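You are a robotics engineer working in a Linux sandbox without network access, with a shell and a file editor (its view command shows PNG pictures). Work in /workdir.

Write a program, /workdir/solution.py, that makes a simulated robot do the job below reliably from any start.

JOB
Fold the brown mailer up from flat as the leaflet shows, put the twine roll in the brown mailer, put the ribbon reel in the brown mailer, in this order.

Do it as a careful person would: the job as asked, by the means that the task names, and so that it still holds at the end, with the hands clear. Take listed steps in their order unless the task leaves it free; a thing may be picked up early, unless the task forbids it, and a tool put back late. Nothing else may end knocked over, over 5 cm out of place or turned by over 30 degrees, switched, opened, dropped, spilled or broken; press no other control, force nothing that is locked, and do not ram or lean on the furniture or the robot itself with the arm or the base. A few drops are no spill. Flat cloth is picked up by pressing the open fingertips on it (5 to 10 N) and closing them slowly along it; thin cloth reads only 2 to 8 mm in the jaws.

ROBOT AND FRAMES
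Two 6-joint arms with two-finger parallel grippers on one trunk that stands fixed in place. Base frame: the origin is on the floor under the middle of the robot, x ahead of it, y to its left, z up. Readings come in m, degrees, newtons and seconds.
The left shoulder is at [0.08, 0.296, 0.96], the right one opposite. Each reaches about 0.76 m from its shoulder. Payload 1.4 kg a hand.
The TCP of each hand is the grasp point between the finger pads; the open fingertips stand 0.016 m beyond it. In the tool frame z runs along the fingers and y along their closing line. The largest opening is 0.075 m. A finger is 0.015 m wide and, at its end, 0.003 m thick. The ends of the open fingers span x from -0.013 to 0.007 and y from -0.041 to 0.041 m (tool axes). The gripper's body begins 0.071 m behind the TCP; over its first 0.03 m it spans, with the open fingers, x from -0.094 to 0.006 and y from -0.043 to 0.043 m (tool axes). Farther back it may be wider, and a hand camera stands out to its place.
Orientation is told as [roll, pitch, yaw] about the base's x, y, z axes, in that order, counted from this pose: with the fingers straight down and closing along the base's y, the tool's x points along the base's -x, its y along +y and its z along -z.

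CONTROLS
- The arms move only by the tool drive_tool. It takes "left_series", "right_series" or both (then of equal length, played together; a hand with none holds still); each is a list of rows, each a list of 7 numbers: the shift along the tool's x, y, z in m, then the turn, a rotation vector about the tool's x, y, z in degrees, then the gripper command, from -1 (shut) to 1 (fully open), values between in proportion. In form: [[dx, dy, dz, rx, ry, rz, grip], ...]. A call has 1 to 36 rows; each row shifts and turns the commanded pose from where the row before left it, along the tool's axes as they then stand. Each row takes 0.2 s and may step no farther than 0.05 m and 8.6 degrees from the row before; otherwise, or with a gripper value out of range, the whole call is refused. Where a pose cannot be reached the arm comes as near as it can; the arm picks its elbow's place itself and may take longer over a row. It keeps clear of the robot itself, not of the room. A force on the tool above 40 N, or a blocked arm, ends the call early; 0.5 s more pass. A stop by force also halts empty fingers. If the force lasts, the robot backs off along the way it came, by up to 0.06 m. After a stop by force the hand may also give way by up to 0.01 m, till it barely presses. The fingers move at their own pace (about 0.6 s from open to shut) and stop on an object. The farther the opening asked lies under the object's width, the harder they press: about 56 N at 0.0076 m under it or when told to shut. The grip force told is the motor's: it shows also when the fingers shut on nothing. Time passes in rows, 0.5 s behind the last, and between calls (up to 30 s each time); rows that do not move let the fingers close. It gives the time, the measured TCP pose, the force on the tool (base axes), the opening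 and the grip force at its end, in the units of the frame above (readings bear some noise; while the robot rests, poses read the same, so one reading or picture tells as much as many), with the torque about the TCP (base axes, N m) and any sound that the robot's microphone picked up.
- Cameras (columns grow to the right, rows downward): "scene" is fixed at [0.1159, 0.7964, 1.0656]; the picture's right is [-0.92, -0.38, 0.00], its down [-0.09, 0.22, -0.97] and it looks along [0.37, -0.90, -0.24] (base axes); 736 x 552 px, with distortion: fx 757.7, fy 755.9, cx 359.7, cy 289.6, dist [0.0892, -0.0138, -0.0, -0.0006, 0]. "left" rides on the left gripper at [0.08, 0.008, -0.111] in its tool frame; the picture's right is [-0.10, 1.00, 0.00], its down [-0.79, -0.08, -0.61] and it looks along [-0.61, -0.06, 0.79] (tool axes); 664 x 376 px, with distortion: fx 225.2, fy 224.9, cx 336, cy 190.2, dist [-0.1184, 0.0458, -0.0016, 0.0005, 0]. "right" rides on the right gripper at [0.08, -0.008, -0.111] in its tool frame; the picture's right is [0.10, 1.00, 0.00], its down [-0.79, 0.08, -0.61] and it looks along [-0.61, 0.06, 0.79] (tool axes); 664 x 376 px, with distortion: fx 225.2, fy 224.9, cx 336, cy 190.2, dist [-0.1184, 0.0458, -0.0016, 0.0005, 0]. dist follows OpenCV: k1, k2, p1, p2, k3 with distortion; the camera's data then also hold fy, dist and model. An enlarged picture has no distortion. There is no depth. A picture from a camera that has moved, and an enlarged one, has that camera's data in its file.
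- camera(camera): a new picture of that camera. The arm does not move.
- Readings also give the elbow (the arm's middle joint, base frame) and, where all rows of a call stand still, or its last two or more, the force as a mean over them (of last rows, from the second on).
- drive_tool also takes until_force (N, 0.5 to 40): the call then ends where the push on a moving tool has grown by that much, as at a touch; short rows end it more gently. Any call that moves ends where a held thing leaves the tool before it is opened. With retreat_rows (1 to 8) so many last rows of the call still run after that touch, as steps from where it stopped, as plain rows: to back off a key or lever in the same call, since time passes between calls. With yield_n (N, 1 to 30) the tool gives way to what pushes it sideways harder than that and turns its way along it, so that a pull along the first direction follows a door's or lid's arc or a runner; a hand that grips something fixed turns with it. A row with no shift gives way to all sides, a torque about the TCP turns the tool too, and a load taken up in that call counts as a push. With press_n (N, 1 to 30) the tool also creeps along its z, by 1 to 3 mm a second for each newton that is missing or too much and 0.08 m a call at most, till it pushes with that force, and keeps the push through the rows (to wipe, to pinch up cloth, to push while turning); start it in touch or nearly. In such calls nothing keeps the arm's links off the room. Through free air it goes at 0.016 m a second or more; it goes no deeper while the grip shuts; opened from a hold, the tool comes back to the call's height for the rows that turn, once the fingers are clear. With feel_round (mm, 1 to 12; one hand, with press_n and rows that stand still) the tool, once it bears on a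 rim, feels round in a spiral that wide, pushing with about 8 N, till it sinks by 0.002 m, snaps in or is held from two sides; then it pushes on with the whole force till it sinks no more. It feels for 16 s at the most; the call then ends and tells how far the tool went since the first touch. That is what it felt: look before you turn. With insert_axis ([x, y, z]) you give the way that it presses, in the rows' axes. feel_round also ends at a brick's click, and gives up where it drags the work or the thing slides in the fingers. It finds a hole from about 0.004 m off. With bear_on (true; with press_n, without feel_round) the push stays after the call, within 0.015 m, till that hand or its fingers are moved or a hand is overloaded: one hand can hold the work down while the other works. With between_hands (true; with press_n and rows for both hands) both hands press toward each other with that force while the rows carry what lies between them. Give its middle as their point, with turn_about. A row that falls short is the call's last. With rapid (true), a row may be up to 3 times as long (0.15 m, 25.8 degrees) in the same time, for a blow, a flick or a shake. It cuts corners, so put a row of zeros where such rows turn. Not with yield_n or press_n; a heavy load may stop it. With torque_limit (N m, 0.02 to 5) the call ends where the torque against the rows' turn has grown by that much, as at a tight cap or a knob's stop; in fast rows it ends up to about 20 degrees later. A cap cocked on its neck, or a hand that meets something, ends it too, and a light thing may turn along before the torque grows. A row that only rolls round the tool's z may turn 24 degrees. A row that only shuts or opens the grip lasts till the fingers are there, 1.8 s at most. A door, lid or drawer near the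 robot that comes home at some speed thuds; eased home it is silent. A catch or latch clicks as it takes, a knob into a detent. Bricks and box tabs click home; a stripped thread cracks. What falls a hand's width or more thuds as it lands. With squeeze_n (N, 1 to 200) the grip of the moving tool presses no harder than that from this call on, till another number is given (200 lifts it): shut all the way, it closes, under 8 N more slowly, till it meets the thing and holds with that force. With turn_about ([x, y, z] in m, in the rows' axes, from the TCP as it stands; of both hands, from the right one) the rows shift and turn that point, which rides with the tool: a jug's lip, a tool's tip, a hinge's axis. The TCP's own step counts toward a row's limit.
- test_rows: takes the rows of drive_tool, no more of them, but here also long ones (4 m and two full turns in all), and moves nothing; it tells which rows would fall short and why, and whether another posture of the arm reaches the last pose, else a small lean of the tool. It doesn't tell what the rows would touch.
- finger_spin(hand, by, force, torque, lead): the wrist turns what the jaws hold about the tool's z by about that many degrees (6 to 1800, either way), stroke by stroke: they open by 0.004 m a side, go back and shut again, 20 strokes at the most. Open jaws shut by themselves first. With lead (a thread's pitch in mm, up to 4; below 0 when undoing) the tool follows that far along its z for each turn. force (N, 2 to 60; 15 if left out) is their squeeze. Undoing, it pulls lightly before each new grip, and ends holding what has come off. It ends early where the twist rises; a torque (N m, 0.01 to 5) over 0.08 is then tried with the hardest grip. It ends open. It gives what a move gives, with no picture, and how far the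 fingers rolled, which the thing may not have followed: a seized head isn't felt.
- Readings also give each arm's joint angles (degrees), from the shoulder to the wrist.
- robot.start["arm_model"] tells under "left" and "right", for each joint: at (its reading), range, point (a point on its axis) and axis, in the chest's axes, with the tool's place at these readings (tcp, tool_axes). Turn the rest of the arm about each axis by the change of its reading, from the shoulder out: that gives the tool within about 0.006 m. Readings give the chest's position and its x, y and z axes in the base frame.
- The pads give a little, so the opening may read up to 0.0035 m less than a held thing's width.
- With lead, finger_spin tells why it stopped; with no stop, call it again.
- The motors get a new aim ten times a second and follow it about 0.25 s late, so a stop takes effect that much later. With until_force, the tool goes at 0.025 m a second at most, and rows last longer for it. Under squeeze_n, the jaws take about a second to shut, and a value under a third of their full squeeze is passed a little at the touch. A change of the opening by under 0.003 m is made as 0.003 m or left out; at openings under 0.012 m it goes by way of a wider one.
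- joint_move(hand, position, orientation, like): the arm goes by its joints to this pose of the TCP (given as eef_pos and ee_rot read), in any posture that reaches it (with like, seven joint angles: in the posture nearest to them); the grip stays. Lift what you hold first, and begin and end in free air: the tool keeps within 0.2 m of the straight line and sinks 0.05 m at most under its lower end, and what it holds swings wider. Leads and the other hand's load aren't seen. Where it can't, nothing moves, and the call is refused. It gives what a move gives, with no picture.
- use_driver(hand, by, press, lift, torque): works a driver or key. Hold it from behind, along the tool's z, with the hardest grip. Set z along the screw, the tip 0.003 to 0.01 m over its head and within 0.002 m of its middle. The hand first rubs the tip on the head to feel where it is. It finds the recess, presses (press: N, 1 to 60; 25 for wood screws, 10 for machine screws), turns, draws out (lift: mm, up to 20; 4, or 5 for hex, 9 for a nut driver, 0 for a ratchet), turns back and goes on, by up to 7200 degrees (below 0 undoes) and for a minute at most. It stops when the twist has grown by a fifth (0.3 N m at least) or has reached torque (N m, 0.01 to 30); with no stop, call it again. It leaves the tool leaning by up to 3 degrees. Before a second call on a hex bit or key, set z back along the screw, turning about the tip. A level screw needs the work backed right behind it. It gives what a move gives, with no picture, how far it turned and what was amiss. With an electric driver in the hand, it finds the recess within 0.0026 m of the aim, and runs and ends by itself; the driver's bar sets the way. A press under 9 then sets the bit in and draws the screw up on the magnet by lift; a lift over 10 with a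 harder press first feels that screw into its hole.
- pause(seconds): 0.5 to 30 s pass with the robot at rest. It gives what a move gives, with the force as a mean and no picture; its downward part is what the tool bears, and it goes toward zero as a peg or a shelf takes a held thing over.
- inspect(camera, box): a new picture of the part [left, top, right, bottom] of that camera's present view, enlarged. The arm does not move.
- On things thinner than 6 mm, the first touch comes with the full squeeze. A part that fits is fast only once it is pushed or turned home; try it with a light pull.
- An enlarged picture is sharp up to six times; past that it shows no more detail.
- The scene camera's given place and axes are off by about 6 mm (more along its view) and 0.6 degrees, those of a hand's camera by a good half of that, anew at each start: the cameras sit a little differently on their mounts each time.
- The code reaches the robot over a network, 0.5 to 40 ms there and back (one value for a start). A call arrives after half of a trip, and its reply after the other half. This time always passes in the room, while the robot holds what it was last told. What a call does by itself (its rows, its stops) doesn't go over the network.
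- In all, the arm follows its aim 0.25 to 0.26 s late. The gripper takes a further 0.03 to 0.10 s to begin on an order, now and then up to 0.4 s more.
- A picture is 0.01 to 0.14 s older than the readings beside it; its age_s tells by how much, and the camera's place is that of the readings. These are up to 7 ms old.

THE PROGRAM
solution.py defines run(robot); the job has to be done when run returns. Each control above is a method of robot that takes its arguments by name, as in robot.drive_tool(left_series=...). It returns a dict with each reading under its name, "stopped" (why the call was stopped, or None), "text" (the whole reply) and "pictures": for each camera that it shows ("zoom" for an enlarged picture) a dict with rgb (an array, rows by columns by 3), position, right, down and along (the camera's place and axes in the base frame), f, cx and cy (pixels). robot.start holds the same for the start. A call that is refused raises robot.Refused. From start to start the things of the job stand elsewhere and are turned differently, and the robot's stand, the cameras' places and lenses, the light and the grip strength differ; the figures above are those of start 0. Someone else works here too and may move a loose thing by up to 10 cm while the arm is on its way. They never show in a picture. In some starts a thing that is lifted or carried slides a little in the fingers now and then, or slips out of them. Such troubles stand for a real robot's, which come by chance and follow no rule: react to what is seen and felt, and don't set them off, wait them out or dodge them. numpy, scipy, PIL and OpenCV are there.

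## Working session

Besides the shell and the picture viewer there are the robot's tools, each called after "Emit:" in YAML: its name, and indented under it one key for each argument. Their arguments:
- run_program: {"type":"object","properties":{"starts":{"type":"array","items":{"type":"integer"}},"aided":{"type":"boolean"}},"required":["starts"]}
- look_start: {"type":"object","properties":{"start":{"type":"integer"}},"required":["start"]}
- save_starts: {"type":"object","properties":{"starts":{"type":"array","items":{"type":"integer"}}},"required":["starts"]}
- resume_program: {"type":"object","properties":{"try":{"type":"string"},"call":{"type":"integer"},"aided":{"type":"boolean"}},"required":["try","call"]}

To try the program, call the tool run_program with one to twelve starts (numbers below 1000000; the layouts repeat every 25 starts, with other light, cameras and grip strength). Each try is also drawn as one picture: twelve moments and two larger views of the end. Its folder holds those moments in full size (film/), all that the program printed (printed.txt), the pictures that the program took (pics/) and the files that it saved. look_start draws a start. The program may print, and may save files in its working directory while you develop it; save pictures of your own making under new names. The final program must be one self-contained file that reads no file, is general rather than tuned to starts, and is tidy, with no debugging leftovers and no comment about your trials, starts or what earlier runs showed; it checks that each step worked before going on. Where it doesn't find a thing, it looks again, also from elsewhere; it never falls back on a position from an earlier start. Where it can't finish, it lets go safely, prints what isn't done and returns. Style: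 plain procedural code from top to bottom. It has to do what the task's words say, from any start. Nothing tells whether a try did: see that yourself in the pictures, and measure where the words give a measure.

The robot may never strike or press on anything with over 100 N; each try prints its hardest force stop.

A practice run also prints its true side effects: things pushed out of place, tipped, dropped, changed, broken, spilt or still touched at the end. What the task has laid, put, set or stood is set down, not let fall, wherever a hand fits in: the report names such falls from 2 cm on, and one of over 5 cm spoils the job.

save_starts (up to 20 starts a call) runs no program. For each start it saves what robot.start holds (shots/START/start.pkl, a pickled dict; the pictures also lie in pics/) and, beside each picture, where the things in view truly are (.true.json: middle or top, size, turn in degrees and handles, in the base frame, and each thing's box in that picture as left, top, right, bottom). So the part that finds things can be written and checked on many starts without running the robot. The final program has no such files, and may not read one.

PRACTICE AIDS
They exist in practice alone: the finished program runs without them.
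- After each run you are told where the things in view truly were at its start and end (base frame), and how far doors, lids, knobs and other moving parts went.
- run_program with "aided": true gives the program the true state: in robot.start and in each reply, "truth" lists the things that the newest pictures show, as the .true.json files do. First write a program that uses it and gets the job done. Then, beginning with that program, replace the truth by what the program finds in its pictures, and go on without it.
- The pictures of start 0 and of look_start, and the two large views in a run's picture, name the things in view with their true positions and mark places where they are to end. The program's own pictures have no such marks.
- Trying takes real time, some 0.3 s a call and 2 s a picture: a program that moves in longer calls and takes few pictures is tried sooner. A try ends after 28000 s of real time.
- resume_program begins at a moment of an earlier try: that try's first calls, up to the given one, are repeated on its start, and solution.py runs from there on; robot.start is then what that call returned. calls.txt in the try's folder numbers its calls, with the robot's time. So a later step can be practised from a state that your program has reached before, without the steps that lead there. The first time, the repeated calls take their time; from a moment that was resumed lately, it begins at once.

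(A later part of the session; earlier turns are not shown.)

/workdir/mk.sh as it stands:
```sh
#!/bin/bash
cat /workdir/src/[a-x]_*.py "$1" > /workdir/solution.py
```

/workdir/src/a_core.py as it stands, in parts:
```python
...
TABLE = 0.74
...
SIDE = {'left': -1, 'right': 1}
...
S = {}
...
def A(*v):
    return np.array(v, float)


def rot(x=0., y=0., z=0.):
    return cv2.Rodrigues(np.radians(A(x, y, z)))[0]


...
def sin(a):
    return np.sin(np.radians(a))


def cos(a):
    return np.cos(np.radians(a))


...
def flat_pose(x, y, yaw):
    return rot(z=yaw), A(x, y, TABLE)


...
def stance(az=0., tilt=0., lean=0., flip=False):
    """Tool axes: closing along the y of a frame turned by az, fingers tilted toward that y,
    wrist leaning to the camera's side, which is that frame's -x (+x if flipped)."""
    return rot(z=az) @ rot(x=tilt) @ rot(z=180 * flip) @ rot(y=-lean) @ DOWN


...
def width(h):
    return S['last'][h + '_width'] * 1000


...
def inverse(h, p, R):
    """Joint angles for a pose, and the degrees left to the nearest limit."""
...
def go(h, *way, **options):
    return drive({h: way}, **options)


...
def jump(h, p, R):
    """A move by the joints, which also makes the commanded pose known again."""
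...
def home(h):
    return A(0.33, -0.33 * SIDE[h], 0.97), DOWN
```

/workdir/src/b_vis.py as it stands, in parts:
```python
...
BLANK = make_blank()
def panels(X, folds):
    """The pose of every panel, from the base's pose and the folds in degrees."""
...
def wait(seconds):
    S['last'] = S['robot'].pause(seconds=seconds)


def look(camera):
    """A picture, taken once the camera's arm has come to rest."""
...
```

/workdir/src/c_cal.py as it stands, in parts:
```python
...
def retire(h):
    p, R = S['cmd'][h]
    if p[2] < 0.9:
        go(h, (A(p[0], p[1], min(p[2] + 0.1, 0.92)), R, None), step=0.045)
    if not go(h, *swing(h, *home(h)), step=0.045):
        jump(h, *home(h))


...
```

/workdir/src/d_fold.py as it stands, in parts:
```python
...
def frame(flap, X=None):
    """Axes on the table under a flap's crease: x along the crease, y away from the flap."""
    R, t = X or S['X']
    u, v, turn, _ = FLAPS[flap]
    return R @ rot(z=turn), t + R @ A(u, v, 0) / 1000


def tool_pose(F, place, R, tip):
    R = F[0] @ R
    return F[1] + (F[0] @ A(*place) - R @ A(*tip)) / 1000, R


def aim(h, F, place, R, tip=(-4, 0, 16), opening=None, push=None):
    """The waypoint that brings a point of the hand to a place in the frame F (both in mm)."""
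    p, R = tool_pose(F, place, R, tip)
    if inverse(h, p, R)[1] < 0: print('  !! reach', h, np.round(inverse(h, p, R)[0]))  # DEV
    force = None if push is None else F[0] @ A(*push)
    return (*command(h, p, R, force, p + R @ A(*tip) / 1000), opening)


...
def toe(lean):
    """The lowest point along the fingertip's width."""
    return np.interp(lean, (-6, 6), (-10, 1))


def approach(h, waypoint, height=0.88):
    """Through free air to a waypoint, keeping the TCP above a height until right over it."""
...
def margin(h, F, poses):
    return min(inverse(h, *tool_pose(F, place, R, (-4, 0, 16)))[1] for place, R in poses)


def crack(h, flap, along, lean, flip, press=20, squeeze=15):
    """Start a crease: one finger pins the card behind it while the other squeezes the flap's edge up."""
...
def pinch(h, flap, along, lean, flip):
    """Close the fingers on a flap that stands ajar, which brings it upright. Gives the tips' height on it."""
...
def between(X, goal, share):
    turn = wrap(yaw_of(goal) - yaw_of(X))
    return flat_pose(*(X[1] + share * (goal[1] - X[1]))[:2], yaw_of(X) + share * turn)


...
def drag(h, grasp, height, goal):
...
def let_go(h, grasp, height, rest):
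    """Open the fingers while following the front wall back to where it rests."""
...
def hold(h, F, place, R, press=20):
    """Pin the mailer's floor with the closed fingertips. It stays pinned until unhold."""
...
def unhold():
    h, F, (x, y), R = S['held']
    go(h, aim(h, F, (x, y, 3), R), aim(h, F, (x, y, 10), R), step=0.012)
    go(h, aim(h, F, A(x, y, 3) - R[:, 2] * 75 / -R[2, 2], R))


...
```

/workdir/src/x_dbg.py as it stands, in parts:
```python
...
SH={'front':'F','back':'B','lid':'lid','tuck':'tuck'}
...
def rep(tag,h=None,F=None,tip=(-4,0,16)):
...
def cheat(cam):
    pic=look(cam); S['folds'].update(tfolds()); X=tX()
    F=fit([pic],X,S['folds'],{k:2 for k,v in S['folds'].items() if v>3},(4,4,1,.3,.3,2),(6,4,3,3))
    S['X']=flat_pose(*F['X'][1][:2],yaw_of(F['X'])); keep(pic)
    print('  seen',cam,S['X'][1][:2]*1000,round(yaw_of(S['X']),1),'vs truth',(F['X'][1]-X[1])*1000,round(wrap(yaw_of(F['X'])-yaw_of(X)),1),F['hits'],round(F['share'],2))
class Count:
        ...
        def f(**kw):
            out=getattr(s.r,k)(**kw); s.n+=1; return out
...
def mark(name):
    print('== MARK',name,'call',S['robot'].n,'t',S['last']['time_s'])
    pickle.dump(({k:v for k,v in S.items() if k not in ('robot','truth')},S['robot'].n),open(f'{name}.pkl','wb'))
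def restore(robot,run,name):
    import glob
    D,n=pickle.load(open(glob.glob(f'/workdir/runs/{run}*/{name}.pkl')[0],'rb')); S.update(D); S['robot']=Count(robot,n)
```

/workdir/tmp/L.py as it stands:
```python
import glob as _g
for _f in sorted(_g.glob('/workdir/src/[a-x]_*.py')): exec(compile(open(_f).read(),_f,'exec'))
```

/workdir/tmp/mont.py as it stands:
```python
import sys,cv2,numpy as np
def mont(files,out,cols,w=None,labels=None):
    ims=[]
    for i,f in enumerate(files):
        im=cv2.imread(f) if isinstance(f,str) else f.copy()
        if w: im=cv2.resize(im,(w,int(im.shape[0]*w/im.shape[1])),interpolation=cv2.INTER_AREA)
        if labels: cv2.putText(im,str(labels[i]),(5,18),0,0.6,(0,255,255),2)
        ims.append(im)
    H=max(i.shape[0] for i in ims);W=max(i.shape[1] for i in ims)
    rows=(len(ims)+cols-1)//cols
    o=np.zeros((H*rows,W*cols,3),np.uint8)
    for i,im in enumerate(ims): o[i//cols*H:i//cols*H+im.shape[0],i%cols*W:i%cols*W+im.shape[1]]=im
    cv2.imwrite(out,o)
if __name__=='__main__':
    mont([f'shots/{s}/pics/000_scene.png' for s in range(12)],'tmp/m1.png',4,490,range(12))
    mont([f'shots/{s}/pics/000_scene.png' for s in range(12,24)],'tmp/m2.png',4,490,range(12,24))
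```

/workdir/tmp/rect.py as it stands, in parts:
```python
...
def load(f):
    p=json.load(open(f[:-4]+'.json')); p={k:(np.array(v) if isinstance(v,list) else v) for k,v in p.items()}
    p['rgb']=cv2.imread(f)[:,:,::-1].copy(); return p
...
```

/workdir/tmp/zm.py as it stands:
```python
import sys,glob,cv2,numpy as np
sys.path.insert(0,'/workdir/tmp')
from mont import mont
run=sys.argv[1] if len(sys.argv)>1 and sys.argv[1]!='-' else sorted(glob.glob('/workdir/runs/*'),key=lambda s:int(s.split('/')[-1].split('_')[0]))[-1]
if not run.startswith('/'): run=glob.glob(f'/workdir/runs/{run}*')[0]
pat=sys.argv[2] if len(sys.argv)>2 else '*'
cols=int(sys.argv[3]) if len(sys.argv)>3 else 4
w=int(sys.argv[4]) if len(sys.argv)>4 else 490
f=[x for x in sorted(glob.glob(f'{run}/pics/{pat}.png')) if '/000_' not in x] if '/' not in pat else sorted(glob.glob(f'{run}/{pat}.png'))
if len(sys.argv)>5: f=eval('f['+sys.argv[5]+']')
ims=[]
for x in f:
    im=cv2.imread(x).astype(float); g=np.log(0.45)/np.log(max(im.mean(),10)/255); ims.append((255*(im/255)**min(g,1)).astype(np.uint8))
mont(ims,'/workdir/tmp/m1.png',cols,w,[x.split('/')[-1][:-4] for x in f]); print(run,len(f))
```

Emit:
resume_program:
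  try: "033_start9"
  call: 117
  aided: true

```text
start 9: the program ran to its end; ended at 371 s after 106 calls; force stops 0; side effects: none; picture: runs/037_start9/film.png
truly, at the start (base frame, m): brown mailer middle [0.409, 0.026, 0.741], turned -8.0 degrees; twine roll middle [0.496, 0.342, 0.759], turned -33.0 degrees; brown mailer inside top [0.409, 0.03, 0.743], turned -8.0 degrees; ribbon reel middle [0.649, -0.199, 0.75], turned -120.0 degrees; brown mailer left back ear middle [0.313, 0.117, 0.741], turned to 0.0 degrees (shut 90.0, open 0.0); brown mailer left lid wing middle [0.335, 0.193, 0.741], turned to 0.0 degrees (shut 90.0, open 0.0); brown mailer left outer wall middle [0.295, 0.042, 0.741], turned to -0.0 degrees (shut 90.0, open 0.0); brown mailer left wall top middle [0.265, 0.047, 0.741], turned to -0.0 degrees (shut 90.0, open 0.0); brown mailer left inner wall middle [0.237, 0.051, 0.741], turned to -0.0 degrees (shut 90.0, open 0.0); brown mailer back wall middle [0.42, 0.104, 0.741], turned to -0.0 degrees (shut 90.0, open 0.0); brown mailer lid middle [0.43, 0.179, 0.741], turned to -0.0 degrees (shut 90.0, open 0.0); brown mailer left front ear middle [0.292, -0.034, 0.741], turned to -0.0 degrees (shut 90.0, open 0.0); brown mailer tuck flap middle [0.441, 0.251, 0.741], turned to -0.0 degrees (shut 90.0, open 0.0); brown mailer front wall middle [0.398, -0.051, 0.741], turned to 0.0 degrees (shut 90.0, open 0.0); brown mailer right lid wing middle [0.526, 0.167, 0.741], turned to 0.0 degrees (shut 90.0, open 0.0); brown mailer right back ear middle [0.526, 0.087, 0.741], turned to 0.0 degrees (shut 90.0, open 0.0)
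truly, at the end (base frame, m): brown mailer middle [0.425, 0.044, 0.741], turned 2.0 degrees; twine roll middle [0.345, 0.403, 0.759], turned -33.0 degrees; brown mailer inside top [0.425, 0.048, 0.743], turned 2.0 degrees; ribbon reel middle [0.649, -0.199, 0.75], turned -120.0 degrees; brown mailer tuck flap middle [0.422, 0.119, 0.914], turned to 24.3 degrees (shut 90.0, open 0.0); brown mailer left lid wing middle [0.326, 0.112, 0.843], turned to 0.6 degrees (shut 90.0, open 0.0); brown mailer lid middle [0.423, 0.116, 0.843], turned to 0.9 degrees (shut 90.0, open 0.0); brown mailer right lid wing middle [0.519, 0.118, 0.843], turned to 0.5 degrees (shut 90.0, open 0.0); brown mailer left back ear middle [0.316, 0.098, 0.766], turned to -0.6 degrees (shut 90.0, open 0.0); brown mailer back wall middle [0.423, 0.101, 0.768], turned to 78.4 degrees (shut 90.0, open 0.0); brown mailer right back ear middle [0.53, 0.104, 0.766], turned to -0.6 degrees (shut 90.0, open 0.0); brown mailer left outer wall middle [0.31, 0.041, 0.742], turned to 0.0 degrees (shut 90.0, open 0.0); wooden tray middle [0.465, 0.595, 0.754], turned -90.0 degrees; brown mailer left front ear middle [0.319, -0.017, 0.766], turned to -1.2 degrees (shut 90.0, open 0.0); brown mailer left wall top middle [0.28, 0.04, 0.742], turned to -0.1 degrees (shut 90.0, open 0.0); brown mailer left inner wall middle [0.251, 0.039, 0.741], turned to -0.0 degrees (shut 90.0, open 0.0)
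truly, parts that move: brown mailer left back ear turns from 90 (shut) to 0 (open) degrees: 0 at the start, -0.6 to 0.3 on the way, -0.6 at the end; brown mailer left lid wing turns from 90 (shut) to 0 (open) degrees: 0 at the start, 0 to 0.6 on the way, 0.6 at the end; brown mailer left outer wall turns from 90 (shut) to 0 (open) degrees: -0 at the start, -0 to 0.4 on the way, 0 at the end; brown mailer left wall top turns from 90 (shut) to 0 (open) degrees: -0 at the start, -0.1 to -0 on the way, -0.1 at the end; brown mailer left inner wall turns from 90 (shut) to 0 (open) degrees: -0 at the start, -0 to -0 on the way, -0 at the end; brown mailer back wall turns from 90 (shut) to 0 (open) degrees: -0 at the start, -0.2 to 134.5 on the way, 78.4 at the end; brown mailer lid turns from 90 (shut) to 0 (open) degrees: -0 at the start, -26.1 to 61.9 on the way, 0.9 at the end; brown mailer left front ear turns from 90 (shut) to 0 (open) degrees: -0 at the start, -4.7 to -0 on the way, -1.2 at the end
3 -1.03 -0.75] 0.6 202 1.02
== MARK station call 139 t 186.3
hold | F45 | M[2,1,-1] y-1 t0  l:[-23,71,-1] f[0,1,20]
  arc 45.2 | F51 | M[2,1,-1] y-1 t0  r:[-23,-27,30] f[0,0,-3]
  arc 65.2 | F66 | M[2,1,-1] y-1 t0  r:[-23,-18,37] f[0,-1,-6]
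  arc 85.2 | F81 | M[2,1,-1] y-1 t0  r:[-23,-7,39] f[1,-3,-1]
  arc 105.2 | F98 | M[2,1,-1] y-1 t0  r:[-22,5,39] f[-4,-6,2]
  arc 125.2 | F118 | M[2,1,-1] y-1 t0  r:[-24,17,32] f[-2,-5,4]
over | F136 lfe-2 rfe-2 | M[2,1,-1] y-1 t0  r:[-24,26,25] f[-3,-6,6]
held | F137 lfe-5 rfe-5 | M[2,1,-1] y-1 t0  r:[-24,27,24] f[-1,-6,6]
back | F82 | M[2,1,-1] y-1 t0  r:[-23,-59,57] f[1,1,-1]
  seen right [416.86  35.74] -0.6 vs truth [-1.04 -2.52 -0.69] 0.2 196 0.99
== MARK front call 163 t 250.2
  seen left [417.13  40.57] -0.5 vs truth [-0.78  2.3  -2.06] 0.2 173 1.0
press | F82 | M[1,-2,0] y-0 t0  l:[1,22,-1] f[1,2,19]
top 65.5 16.9 | F81 tuck13 | M[1,5,0] y-0 t0  l:[-1,35,-10] f[-8,3,13]
cracked | F81 tuck13 | M[1,2,0] y-0 t0 
  seen left [417.08  44.77] -0.3 vs truth [-0.95  2.51 -2.08] 0.5 168 1.0
press | F81 tuck13 | M[1,-3,0] y-0 t0  l:[1,22,-1] f[0,3,18]
top 63.4 50.5 | F81 tuck53 | M[1,-3,0] y-0 t0  l:[1,20,-2] f[5,-4,15]
cracked | F81 tuck24 | M[1,-7,0] y1 t0 
  seen left [416.78  40.  ] -0.2 vs truth [-1.1   2.73 -2.03] -0.4 169 1.01
== MARK tuck call 192 t 292.8
hold | F78 tuck24 | M[1,-3,-1] y0 t0  r:[5,60,-3] f[2,1,19]
  plough -188,4 | F78 tuck24 | M[1,-3,-1] y0 t0  l:[2,-188,1] f[-2,-2,0]
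  plough -172,22 | F78 B2 lid2 tuck28 | M[1,-3,-1] y0 t0  l:[0,-176,18] f[-5,-6,-3]
  plough -150,65 | F78 B11 lid9 tuck31 | M[1,-3,-1] y0 t0  l:[-1,-157,58] f[-5,-4,-3]
  plough -110,120 | F78 B32 lid13 tuck31 | M[1,-3,-1] y0 t0  l:[-1,-116,113] f[1,-3,0]
  plough -60,100 | F78 B20 lid62 tuck25 | M[1,-3,-1] y0 t0  l:[-2,-61,114] f[0,-3,5]
  plough -25,55 | F78 B40 lid60 tuck25 | M[1,-3,-1] y0 t0  l:[-5,-35,55] f[1,-4,4]
  arc 70 | F78 B63 lid34 tuck25 | M[1,-3,-1] y0 t0  l:[-5,-20,46] f[7,-4,5]
  arc 90 | F78 B87 lid34 tuck25 | M[1,-3,-1] y0 t0  l:[-6,0,52] f[-2,-4,4]
  arc 110 | F78 B100 lid27 tuck29 | M[1,-3,-1] y0 t0  l:[-5,13,52] f[-1,-6,4]
  arc 130 | F78 B113 lid4 tuck45 | M[1,-3,-1] y0 t0  l:[-5,24,48] f[0,-5,7]
over | F78 B134 lid-25 tuck48 | M[1,-3,-1] y0 t0  l:[-4,36,34] f[2,-3,6]
held | F77 B134 lid-26 tuck47 | M[1,-3,-1] y0 t0  l:[-4,36,34] f[-1,-2,6]
back | F77 B78 tuck24 | M[1,-3,-1] y0 t0  l:[2,-60,55] f[2,1,-2]
  seen scene [417.78  37.35] 0.2 vs truth [-0.09  0.09  0.43] 0.0 290 0.91
== MARK back call 223 t 370.9
```

```bash
cd /workdir
ls runs | tail -3; ls runs/037_start9/pics | tail; python3 tmp/zm.py 037 'film/*' 3 520 6:12
```

```text
035_start9
036_start9
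037_start9
194_right.json
194_right.png
202_left.json
202_left.png
215_left.json
215_left.png
228_left.json
228_left.png
262_scene.json
262_scene.png
/workdir/runs/037_start9 6
```

View /workdir/tmp/m1.png

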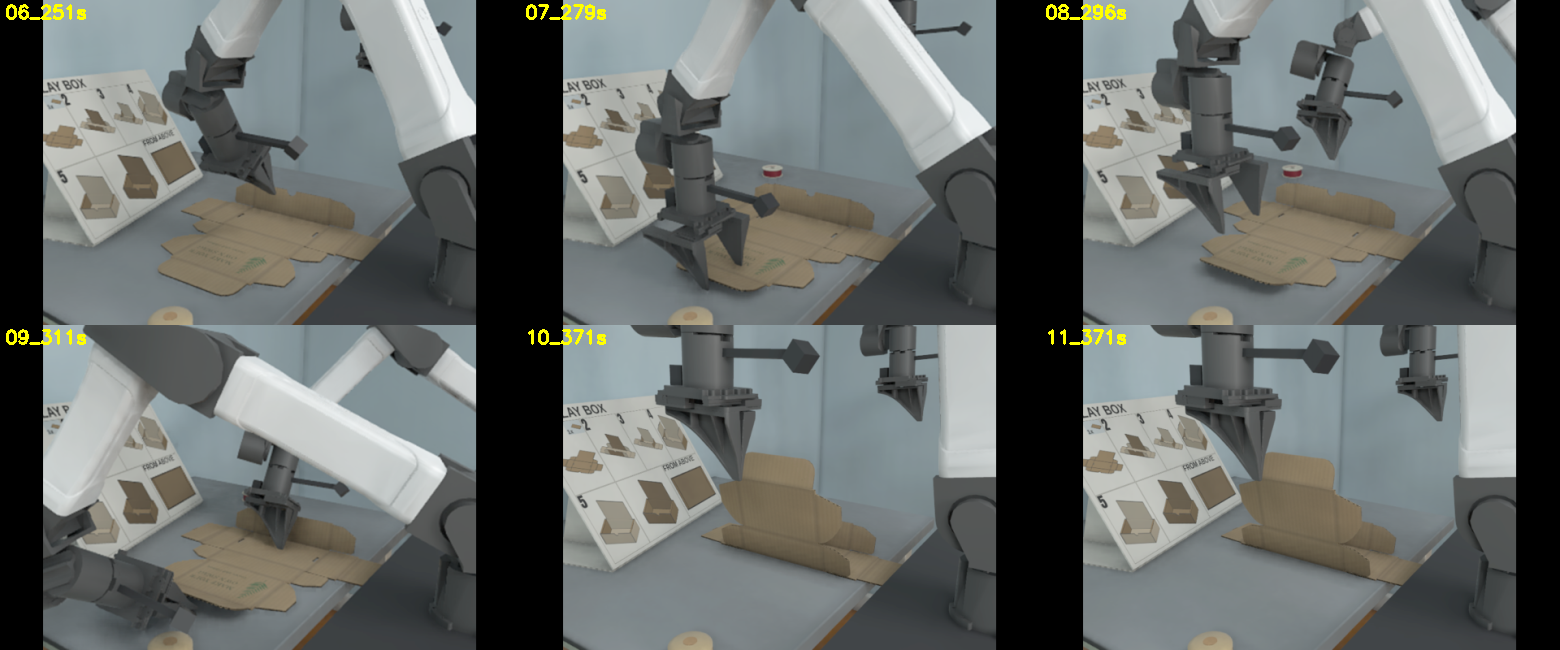

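```bash
cd /workdir && cat > tmp/cd.py <<'E'
exec(open('tmp/L.py').read())
from scipy.spatial import ConvexHull
D,_=pickle.load(open('runs/037_start9/back.pkl','rb')); S.update(D)
def lumps(opening):
    def block(xs,ys,zs): return [(x,y,z) for x in xs for y in ys for z in zs]
    parts=[block((-94,6),(-44,44),(-71,-101)),block((-78,-10),(-34,34),(-101,-200)),block((-20,90),(-6,6),(-112,-128)),block((72,108),(-18,18),(-102,-138))]
    for s in (-1,1):
        lv=[block(xs,(s*opening/2,s*(opening/2+t)),(z,)) for xs,t,z in (((-10,1),3,16),((-33,3),11,-15),((-50,4),14,-26),((-90,5),18,-41),((-92,6),24,-71))]
        parts+=[a+b for a,b in zip(lv,lv[1:])]
    return [np.array(p,float) for p in parts]
_H={}
def hulls(o):
    o=round(o)
    if o not in _H: _H[o]=[ConvexHull(p).equations for p in lumps(o)]
    return _H[o]
PTS={}
for n,p in BLANK.items():
    l=(p['loops'][0][:,:2]*1000).astype(np.float32); lo,hi=l.min(0),l.max(0)
    g=[(u,v,1.5) for u in np.arange(lo[0],hi[0],4) for v in np.arange(lo[1],hi[1],4) if cv2.pointPolygonTest(l,(float(u),float(v)),False)>0]
    PTS[n]=np.vstack([np.array(g).reshape(-1,3)/1000,p['points']])
def dist(p,R,o,P):
    Q=(P-p)@R*1000
    d=np.min([(Q@e[:,:3].T+e[:,3]).max(1) for e in hulls(o)],0)-1.5
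    return d
def clear(p,R,o,X,folds):
    T=panels(X,folds); out={}
    for n,(Rn,t) in T.items():
        d=dist(p,R,o,PTS[n]@Rn.T+t); i=d.argmin(); out[n]=(d[i],PTS[n][i]*1000)
    out['table']=(min((l@R.T)[:,2].min() for l in lumps(o))+(p[2]-TABLE)*1000,None)
    return out
def hands_gap(a,b):
    (p,R,o),(q,Q,w)=a,b
    P=np.vstack([(l[:,None]*t+l[None]*(1-t)).reshape(-1,3) for l in lumps(w) for t in (.25,.5,1)])/1000@Q.T+q
    return dist(p,R,o,P).min()+1.5
XE=flat_pose(.42,0,-90); FE=(np.eye(3),XE[1])
E
cat > tmp/v2.py <<'E'
exec(open('tmp/cd.py').read())
import sys
def ear(which,Rf,r=36,z=14,tipf=lambda a:(-4,0,16),angles=range(-20,181,20)):
    sg=1 if which=='back' else -1; name=f'right {which} ear'; cur=0
    for a in angles:
        R=Rf(a); place=(sg*(51.5+z*.18-r*sin(a)),-(85+r*cos(a)),z)
        p,Rw=tool_pose(FE,place,R,tipf(a)); f={'front':80,'back':80,'tuck':24}
        while cur<179:
            f[name]=cur; T=panels(XE,f)[name]; d=dist(p,Rw,0,PTS[name]@T[0].T+T[1])
            if d.min()>0: break
            cur+=2
        c=clear(p,Rw,0,XE,f); q,m=inverse('right',p,Rw)
        print(a,'ear',cur,'gap %.0f r%.0f z%.0f'%(c[name][0],c[name][1][0]-85,abs(c[name][1][1])-50),'m%.0f'%m,{SH.get(k,k):round(v[0]) for k,v in c.items() if k!=name and v[0]<9})
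if __name__=='__main__':
  for st in ((90,-28,30),(70,-25,30),(0,55,35),(45,0,45),(60,-15,35)):
    print('back',st); ear('back',lambda a:stance(*st))
  for st in ((0,45,12),(0,30,15),(0,20,20)):
    print('front',st); ear('front',lambda a:stance(*st))
E
python3 tmp/v2.py
```

```text
back (90, -28, 30)
-20 ear 50 gap 0 r32 z44 m47 {'rw': 9}
0 ear 54 gap 1 r41 z40 m47 {'ro': 5}
20 ear 60 gap 0 r46 z34 m46 {'ro': 5}
40 ear 68 gap 0 r46 z34 m44 {'ro': 5}
60 ear 80 gap 0 r46 z34 m43 {'ro': 6}
80 ear 96 gap 1 r45 z38 m43 {'base': 8, 'ro': 6}
100 ear 112 gap 1 r36 z12 m45 {'base': 5, 'ro': 6}
120 ear 130 gap 0 r36 z12 m47 {'base': 5}
140 ear 148 gap 0 r40 z16 m50 {'base': 5}
160 ear 168 gap 0 r32 z12 m54 {'base': 5, 'B': 5}
180 ear 180 gap -4 r32 z20 m55 {'base': 5, 'B': -3, 'rw': 5}
back (70, -25, 30)
-20 ear 64 gap 0 r23 z50 m53 {'lid': 4, 'rw': 1}
0 ear 64 gap 0 r32 z44 m50 {'ro': 5}
20 ear 70 gap 0 r41 z40 m47 {'ro': 5}
40 ear 78 gap 0 r46 z34 m46 {'ro': 5}
60 ear 86 gap 0 r46 z34 m45 {'ro': 5}
80 ear 100 gap 1 r46 z34 m46 {'base': 8, 'ro': 5}
100 ear 114 gap 1 r45 z38 m47 {'base': 5, 'rfe': 8, 'ro': 8}
120 ear 132 gap 0 r36 z16 m50 {'base': 5, 'F': 6, 'rfe': 5}
140 ear 150 gap 1 r40 z20 m53 {'base': 5, 'F': 8, 'rfe': 7}
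160 ear 170 gap 1 r40 z16 m57 {'base': 5, 'B': 6}
180 ear 180 gap -4 r36 z20 m60 {'base': 5, 'B': -3, 'lid': 7}
back (0, 55, 35)
-20 ear 18 gap 0 r46 z34 m39 {'ro': 7, 'ri': 8}
0 ear 28 gap 1 r46 z26 m36 {'ro': 6, 'ri': 8}
20 ear 38 gap 0 r44 z20 m34 {'ro': 5, 'ri': 9}
40 ear 54 gap 1 r44 z16 m31 {'ro': 5, 'ri': 8}
60 ear 70 gap 0 r36 z8 m29 {'ro': 5, 'ri': 8}
80 ear 90 gap 0 r40 z8 m27 {'base': 5, 'ro': 5, 'ri': 9}
100 ear 108 gap 0 r40 z8 m27 {'base': 5, 'ro': 8, 'ri': 8}
120 ear 126 gap 0 r36 z12 m28 {'base': 5, 'ro': 8, 'rt': 8}
140 ear 148 gap 0 r32 z16 m29 {'base': 5, 'rw': 7, 'ro': 8}
160 ear 170 gap 0 r28 z12 m31 {'base': 5, 'B': 5, 'rw': 0, 'ro': 9}
180 ear 180 gap -5 r8 z28 m34 {'base': 5, 'B': -5, 'lid': 4, 'rfe': 4, 'rw': -4, 'ro': 8}
back (45, 0, 45)
-20 ear 24 gap 0 r46 z34 m53 {'lid': 4, 'tuck': 7, 'rw': -7, 'ro': 8}
0 ear 32 gap 0 r45 z38 m50 {'lid': 9, 'tuck': 8, 'rw': -7, 'ro': 5}
20 ear 44 gap 0 r45 z38 m47 {'rw': 0, 'ro': 5}
40 ear 60 gap 0 r41 z40 m44 {'rw': 6, 'ro': 6}
60 ear 76 gap 0 r40 z32 m43 {'ro': 5}
80 ear 92 gap 0 r40 z24 m43 {'base': 6, 'ro': 5}
100 ear 112 gap 1 r36 z12 m45 {'base': 6, 'tuck': 9, 'ro': 6}
120 ear 130 gap 1 r36 z12 m47 {'base': 6, 'lid': 9, 'tuck': 7}
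140 ear 150 gap 1 r32 z16 m50 {'base': 5, 'lid': 5, 'tuck': 7, 'rw': 6}
160 ear 170 gap 0 r36 z16 m53 {'base': 6, 'B': 5, 'lid': 0, 'tuck': 7, 'rw': 0}
180 ear 180 gap -4 r32 z36 m57 {'base': 5, 'B': -4, 'lid': -7, 'tuck': 8, 'rfe': 4, 'rw': -8}
back (60, -15, 35)
-20 ear 34 gap 0 r19 z51 m57 {'lid': 0, 'rw': -7, 'ro': 8}
0 ear 48 gap 1 r30 z46 m53 {'lid': 2, 'rw': 2, 'ro': 5}
20 ear 60 gap 0 r37 z42 m50 {'ro': 5}
40 ear 72 gap 0 r41 z40 m48 {'ro': 5}
60 ear 86 gap 0 r46 z34 m47 {'ro': 6}
80 ear 98 gap 0 r46 z26 m48 {'base': 7, 'ro': 6}
100 ear 114 gap 1 r44 z16 m49 {'base': 5, 'ro': 7}
120 ear 132 gap 1 r36 z12 m52 {'base': 5, 'F': 9}
140 ear 152 gap 0 r36 z16 m55 {'base': 4}
160 ear 170 gap 1 r36 z16 m59 {'base': 6, 'B': 6, 'lid': 8}
180 ear 180 gap -4 r36 z24 m62 {'base': 5, 'B': -3, 'lid': 0, 'tuck': 4, 'rw': 7}
front (0, 45, 12)
-20 ear 12 gap 1 r44 z36 m39 {}
0 ear 22 gap 0 r46 z30 m42 {'ro': 8}
20 ear 36 gap 1 r46 z22 m45 {'ro': 6}
40 ear 50 gap 0 r40 z12 m48 {'ro': 6}
60 ear 68 gap 1 r40 z12 m48 {'ro': 6}
80 ear 86 gap 1 r32 z12 m49 {'base': 7, 'ro': 6}
100 ear 108 gap 0 r32 z12 m50 {'base': 6, 'rw': 7}
120 ear 132 gap 1 r32 z12 m51 {'base': 6, 'rw': 3}
140 ear 154 gap 1 r36 z12 m50 {'base': 6, 'F': 9, 'rw': 3}
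160 ear 180 gap -2 r0 z50 m47 {'base': 6, 'F': -3, 'rw': 6}
180 ear 180 gap -9 r4 z44 m44 {'base': 7, 'F': -8, 'rw': 8}
front (0, 30, 15)
-20 ear 14 gap 1 r41 z40 m39 {}
0 ear 28 gap 1 r45 z38 m42 {'ro': 8}
20 ear 40 gap 1 r46 z30 m45 {'ro': 6}
40 ear 54 gap 1 r46 z22 m48 {'ro': 6}
60 ear 68 gap 0 r40 z12 m51 {'rw': 8, 'ro': 6}
80 ear 86 gap 0 r32 z8 m53 {'base': 8, 'rw': 3, 'ro': 6}
100 ear 110 gap 0 r32 z8 m53 {'base': 6, 'rw': 2}
120 ear 132 gap 0 r32 z16 m53 {'base': 6, 'rw': 3}
140 ear 156 gap 1 r23 z50 m52 {'base': 6, 'F': 6, 'lid': 9, 'rw': 5}
160 ear 180 gap -5 r0 z50 m50 {'base': 6, 'F': -5, 'lid': 8, 'rw': 7}
180 ear 180 gap -4 r0 z50 m47 {'base': 8, 'F': -8}
front (0, 20, 20)
-20 ear 12 gap 1 r37 z42 m37 {}
0 ear 28 gap 0 r41 z40 m40 {'ro': 8}
20 ear 42 gap 1 r45 z38 m43 {'ro': 6}
40 ear 56 gap 1 r46 z30 m46 {'ro': 6}
60 ear 70 gap 0 r46 z22 m49 {'rw': 6, 'ro': 6}
80 ear 88 gap 0 r32 z8 m51 {'base': 8, 'rw': 4, 'ro': 6}
100 ear 114 gap 0 r24 z36 m53 {'base': 6, 'rw': 4}
120 ear 142 gap 0 r23 z50 m53 {'base': 6, 'lid': 6, 'rw': 5}
140 ear 166 gap 0 r23 z50 m52 {'base': 6, 'F': 2, 'lid': 8, 'rw': 7}
160 ear 180 gap -5 r11 z51 m51 {'base': 6, 'F': -8}
180 ear 180 gap 5 r0 z50 m48 {'base': 9, 'F': -6}
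```

```bash
cd /workdir && cat >> src/d_fold.py <<'E'


def choose_grasp(hands, goal):
    """The hand, its grasp on the front wall and the farthest share of the way to the goal that it can drag."""
    best = -99, None
    for share in (1, 0.75, 0.5, 0.25):
        for h in hands:
            for along in (-55, -28, 28, 55):
                for lean in (0, 15):
                    for flip in (False, True):
                        R = stance(0, 0, lean, flip)
                        m = min(margin(h, frame('front', between(S['X'], goal, k)), [((along, -25, 85), R)])
                                for k in (0, share / 2, share))
                        best = max(best, (min(m, 20) - lean / 5 - abs(along) / 20, (h, (along, lean, flip), share)),
                                   key=lambda option: option[0])
        if best[0] > 0:
            break
    return best[1]


def upright():
    """Axes under the floor's middle: x toward the lid, y toward the mailer's left."""
    return S['X'][0] @ rot(z=90), S['X'][1]


def pin_floor(h, away=35):
    s = SIDE[h]
    hold(h, upright(), (-5, -s * away), stance(90 * s, -8 * s, 25))


def fold_ear(h, end):
    """Push an ear round with a fingertip from the side. end is 1 for the back ear, -1 for the front one."""
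    F, s = upright(), SIDE[h]
    R = stance(0, 55 * s, 35) if end > 0 else stance(0, 48 * s, 12)

    def point(a, force=0., r=36, z=14):
        push = force * (0.3 + a / 110) * A(-end * cos(a), s * sin(a), 0)
        return aim(h, F, (end * (54 - r * sin(a)), -s * (85 + r * cos(a)), z), R, push=push)

    start = A(end * 90, -s * 120, 16)
    approach(h, aim(h, F, start + A(0, -s * 50, 40), R, opening=0))
    go(h, aim(h, F, start, R), step=0.015)
    rep('  start', h, F)  # DEV
    for a in (0, 30, 60, 90, 120, 140, 155):
        go(h, point(a, 1), step=0.008)
        rep(f'  ear {a}', h, F)  # DEV
    wait(10)
    rep('  held', h, F)  # DEV
    go(h, *[point(a) for a in (130, 105, 80, 60)], step=0.008)
    go(h, aim(h, F, (end * 20, -s * 165, 55), R))
    rep('ear done', h, F)  # DEV
E
cat > tmp/e6.py <<'E'

def hover(h,flap,along,lean,flip,z=85):
    approach(h,aim(h,frame(flap),(along,-20,z),stance(0,0,lean,flip),opening=75),0.85); cheat(h)
def run(robot):
    restore(robot,'037','back')
    goal=flat_pose(.42,0,-90); hands=['right']
    for i in range(3):
        h,g,share=choose_grasp(hands,goal); print(h,g,share)
        hover(h,'front',*g); z=pinch(h,'front',*g); drag(h,g,z,between(S['X'],goal,share)); let_go(h,g,z,80); cheat(h)
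        if share==1: break
    retire(h); cheat('scene'); mark('turned')
    pin_floor('left'); mark('pinned')
    fold_ear('right',1); fold_ear('right',-1); cheat('right'); cheat('scene'); mark('ears')
E
./mk.sh tmp/e6.py
```

```text
(no output)
```

Emit:
resume_program:
  try: "037_start9"
  call: 223
  aided: true

```text
start 9: the program ran to its end; ended at 493 s after 67 calls; force stops 0; side effects: box is still touched; picture: runs/038_start9/film.png
truly, at the start (base frame, m): brown mailer middle [0.409, 0.026, 0.741], turned -8.0 degrees; twine roll middle [0.496, 0.342, 0.759], turned -33.0 degrees; brown mailer inside top [0.409, 0.03, 0.743], turned -8.0 degrees; ribbon reel middle [0.649, -0.199, 0.75], turned -120.0 degrees; brown mailer left back ear middle [0.313, 0.117, 0.741], turned to 0.0 degrees (shut 90.0, open 0.0); brown mailer left lid wing middle [0.335, 0.193, 0.741], turned to 0.0 degrees (shut 90.0, open 0.0); brown mailer left outer wall middle [0.295, 0.042, 0.741], turned to -0.0 degrees (shut 90.0, open 0.0); brown mailer left wall top middle [0.265, 0.047, 0.741], turned to -0.0 degrees (shut 90.0, open 0.0); brown mailer left inner wall middle [0.237, 0.051, 0.741], turned to -0.0 degrees (shut 90.0, open 0.0); brown mailer back wall middle [0.42, 0.104, 0.741], turned to -0.0 degrees (shut 90.0, open 0.0); brown mailer lid middle [0.43, 0.179, 0.741], turned to -0.0 degrees (shut 90.0, open 0.0); brown mailer left front ear middle [0.292, -0.034, 0.741], turned to -0.0 degrees (shut 90.0, open 0.0); brown mailer tuck flap middle [0.441, 0.251, 0.741], turned to -0.0 degrees (shut 90.0, open 0.0); brown mailer front wall middle [0.398, -0.051, 0.741], turned to 0.0 degrees (shut 90.0, open 0.0); brown mailer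 right lid wing middle [0.526, 0.167, 0.741], turned to 0.0 degrees (shut 90.0, open 0.0); brown mailer right back ear middle [0.526, 0.087, 0.741], turned to 0.0 degrees (shut 90.0, open 0.0)
truly, at the end (base frame, m): brown mailer middle [0.429, 0.006, 0.741], turned -88.0 degrees; twine roll middle [0.345, 0.403, 0.759], turned -33.0 degrees; brown mailer inside top [0.433, 0.006, 0.743], turned -88.0 degrees; ribbon reel middle [0.649, -0.199, 0.75], turned -120.0 degrees; brown mailer right inner wall middle [0.437, -0.168, 0.742], turned to -0.0 degrees (shut 90.0, open 0.0); brown mailer front wall middle [0.37, 0.003, 0.767], turned to 73.8 degrees (shut 90.0, open 0.0); brown mailer left outer wall middle [0.424, 0.12, 0.742], turned to 0.2 degrees (shut 90.0, open 0.0); brown mailer right wall top middle [0.435, -0.139, 0.742], turned to -0.0 degrees (shut 90.0, open 0.0); brown mailer left front ear middle [0.366, 0.11, 0.765], turned to -1.1 degrees (shut 90.0, open 0.0); brown mailer right outer wall middle [0.434, -0.109, 0.742], turned to 0.1 degrees (shut 90.0, open 0.0); brown mailer back wall middle [0.494, 0.008, 0.765], turned to 60.0 degrees (shut 90.0, open 0.0); brown mailer left back ear middle [0.489, 0.115, 0.763], turned to -0.6 degrees (shut 90.0, open 0.0); brown mailer right front ear middle [0.395, -0.076, 0.772], turned to 103.1 degrees (shut 90.0, open 0.0); brown mailer left wall top middle [0.423, 0.15, 0.742], turned to -0.1 degrees (shut 90.0, open 0.0); brown mailer right back ear middle [0.477, -0.079, 0.774], turned to 85.7 degrees (shut 90.0, open 0.0); brown mailer left inner wall middle [0.422, 0.179, 0.742], turned to -0.0 degrees (shut 90.0, open 0.0)
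truly, parts that move: brown mailer left back ear turns from 90 (shut) to 0 (open) degrees: 0 at the start, -0.6 to 0.3 on the way, -0.6 at the end; brown mailer left lid wing turns from 90 (shut) to 0 (open) degrees: 0 at the start, 0 to 0.6 on the way, 0.6 at the end; brown mailer left outer wall turns from 90 (shut) to 0 (open) degrees: -0 at the start, -0 to 0.4 on the way, 0.2 at the end; brown mailer left wall top turns from 90 (shut) to 0 (open) degrees: -0 at the start, -0.1 to -0 on the way, -0.1 at the end; brown mailer left inner wall turns from 90 (shut) to 0 (open) degrees: -0 at the start, -0 to -0 on the way, -0 at the end; brown mailer back wall turns from 90 (shut) to 0 (open) degrees: -0 at the start, -0.2 to 134.5 on the way, 60 at the end; brown mailer lid turns from 90 (shut) to 0 (open) degrees: -0 at the start, -26.1 to 61.9 on the way, 0.5 at the end; brown mailer left front ear turns from 90 (shut) to 0 (open) degrees: -0 at the start, -4.7 to -0 on the way, -1.1 at the end
right (28, 0, False) 0.75
  seen right [416.95  36.71] 0.2 vs truth [-0.93 -0.55 -0.34] 0.0 91 0.9
around | F77 B78 |   r:[28,-9,30] f[-1,-1,0]
scooped 2.7 | F90 B75 | M[0,-2,0] y-0 t0  r:[28,-4,28] f[-14,-9,1]
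pinched 2.5 | F90 B75 | M[1,-2,-1] y-0 t0  r:[30,-3,29] f[11,8,1]
dragged 2.5 | F89 B71 | M[1,8,-1] y-0 t0  r:[28,4,28] f[0,2,2]
let go | F82 B71 tuck24 | M[1,8,-1] y-0 t0 
  seen right [424.72   9.55] -67.2 vs truth [-2.33 -1.41 -0.61] 0.6 107 0.95
right (-28, 0, True) 1
  seen right [425.06  12.26] -67.3 vs truth [-2.    1.3   0.62] 0.5 98 0.96
around | F82 B71 | M[2,1,-1] y-0 t0  r:[-29,-6,32] f[-1,1,0]
scooped 2.7 | F90 B71 | M[3,-4,-1] y-0 t0  r:[-29,-4,29] f[1,-4,2]
pinched 2.5 | F90 B71 | M[3,-4,-1] y-0 t0  r:[-29,-3,29] f[1,-3,2]
dragged 2.5 | F89 B70 | M[1,1,0] y1 t0  r:[-30,0,29] f[0,-2,2]
let go | F82 B70 tuck24 |  
  seen right [418.74   0.57] -89.1 vs truth [-1.94  1.42  0.32] 0.7 107 0.88
  seen scene [420.86  -1.48] -89.3 vs truth [ 0.18 -0.63  0.16] 0.5 381 1.0
== MARK turned call 255 t 423.4
hold | F82 B70 |   l:[-11,41,2] f[0,0,21]
== MARK pinned call 260 t 434.3
  start | F82 B70 |   r:[89,-121,17] f[-3,0,5]
  ear 0 | F82 B79 rbe21 |   r:[58,-124,13] f[3,-1,1]
  ear 30 | F82 B83 rbe42 |   r:[38,-118,13] f[2,-1,-2]
  ear 60 | F82 B83 rbe70 |   r:[24,-105,12] f[4,-1,-1]
  ear 90 | F82 B70 rbe87 |   r:[16,-86,11] f[0,0,-1]
  ear 120 | F82 B60 rbe113 |   r:[21,-69,14] f[-1,-2,1]
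  ear 140 | F82 B51 rbe132 |   r:[29,-59,13] f[-3,-1,1]
  ear 155 | F82 B44 rbe144 |   r:[35,-55,11] f[-4,-1,1]
  held | F81 B44 rbe144 |   r:[35,-55,12] f[-2,-2,-1]
ear done | F81 B60 rbe86 |   r:[19,-165,53] f[1,2,-5]
  start | F81 B60 |   r:[-88,-120,18] f[1,-1,0]
  ear 0 | F92 B60 rfe17 rbe86 |   r:[-55,-120,16] f[-4,0,3]
  ear 30 | F93 B60 rfe32 rbe86 |   r:[-40,-117,15] f[-3,-1,3]
  ear 60 | F86 B60 rfe63 rbe86 |   r:[-26,-105,14] f[-2,-2,1]
  ear 90 | F82 B60 rfe98 rbe86 |   r:[-20,-86,15] f[-5,-4,5]
  ear 120 | F78 B60 rfe136 rbe86 |   r:[-24,-66,16] f[2,-2,1]
  ear 140 | F77 B60 rfe162 rbe86 |   r:[-35,-56,12] f[1,-1,0]
  ear 155 | F74 B60 rfe172 rbe86 |   r:[-41,-52,12] f[0,-1,1]
  held | F74 B60 rfe172 rbe86 |   r:[-41,-52,13] f[2,0,-1]
ear done | F74 B60 rfe103 rbe86 |   r:[-24,-165,50] f[-3,2,-1]
  seen right [417.8   -4.93] -89.4 vs truth [-2.89 -4.09 -1.03] 0.4 275 1.01
  seen scene [421.37  -1.34] -89.1 vs truth [ 0.69 -0.5  -0.02] 0.7 293 1.0
== MARK ears call 290 t 492.5
```

```bash
cd /workdir
cat >> src/d_fold.py <<'E'


def straighten_back(h):
    """Push the back wall upright again from behind."""
    F, s = upright(), SIDE[h]
    R = stance(0, 55 * s, 4)
    approach(h, aim(h, F, (100, -s * 165, 70), R, opening=0))
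    go(h, aim(h, F, (100, -s * 120, 35), R), aim(h, F, (90, -s * 72, 32), R), step=0.015)
    go(h, aim(h, F, (58, -s * 72, 32), R, push=(-2.5, 0, 0)), step=0.006, still=1)
    rep('  upright', h, F)  # DEV
    go(h, aim(h, F, (80, -s * 72, 32), R), step=0.005)
    go(h, aim(h, F, (95, -s * 165, 70), R))
    rep('straight', h, F)  # DEV


def roll_side(h):
    """Plough a side flap up, turn its inner wall over the ears and squeeze it home."""
    F, flip = frame(h + ' outer'), h == 'left'

    def point(y, z, tilt, lean, opening=0, push=None):
        tip = toe(lean), (2 * flip - 1) * opening / 2, 16
        return aim(h, F, (0, y, z), stance(0, tilt, lean, flip), tip, opening, push)

    approach(h, point(-138, 40, 50, 12))
    go(h, point(-128, 10, 50, 12), still=1)
    go(h, point(-125, 2.5, 50, 12, push=(0, 0, -0.5)), step=0.004)
    for y, z, lean in ((-100, 4, 12), (-85, 12, 12), (-60, 20, 18), (-36, 24, 24)):
        go(h, point(y, z, 50, lean), step=0.008); rep(f'  plough {y},{z}', h, F)
    for a in (50, 70, 90):
        go(h, point(-40 * cos(a) - 4, 1.5 + 40 * sin(a), 52, 28, push=0.025 * a * A(0, sin(a), cos(a))), step=0.008); rep(f'  arc {a}', h, F)
    look('scene')
    for z, tilt, opening in ((55, 55, 0), (47, 55, 20), (36, 55, 42), (35, 40, 42), (34, 20, 42), (33, 0, 42), (24, 0, 30), (22, 0, 20)):
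        go(h, point(-2, z, tilt, 28, opening, push=(0, 2, -1)), step=0.006, turn=4, still=1); rep(f'  roll {z},{tilt},{width(h):.1f}', h, F)
    look('scene'); look(h)
    go(h, point(3.5, 22, 0, 28), still=4, squeeze_n=200); rep(f'  squeezed {width(h):.1f}', h, F)
    go(h, point(-12, 24, 0, 28, 30), still=2); rep(f'  open', h, F)
    go(h, point(-12, 90, 0, 28, 30), step=0.015); rep(f'  up', h, F)
E
cat > tmp/e7.py <<'E'

def hover(h,flap,along,lean,flip,z=85):
    approach(h,aim(h,frame(flap),(along,-20,z),stance(0,0,lean,flip),opening=75),0.85); cheat(h)
def run(robot):
    restore(robot,'038','ears')
    h='right'; cheat(h)
    straighten_back(h)
    unhold(); hold('left', upright(), (-5, 50), stance(-90, 8, 32))
    for i in range(2):
        hover(h,'right inner',-20,25,False); crack(h,'right inner',-20,25,False)
    hover(h,'right inner',-20,25,False); mark('ajar')
    roll_side(h); cheat(h); cheat('scene'); mark('side')
E
./mk.sh tmp/e7.py
```

```text
(no output)
```

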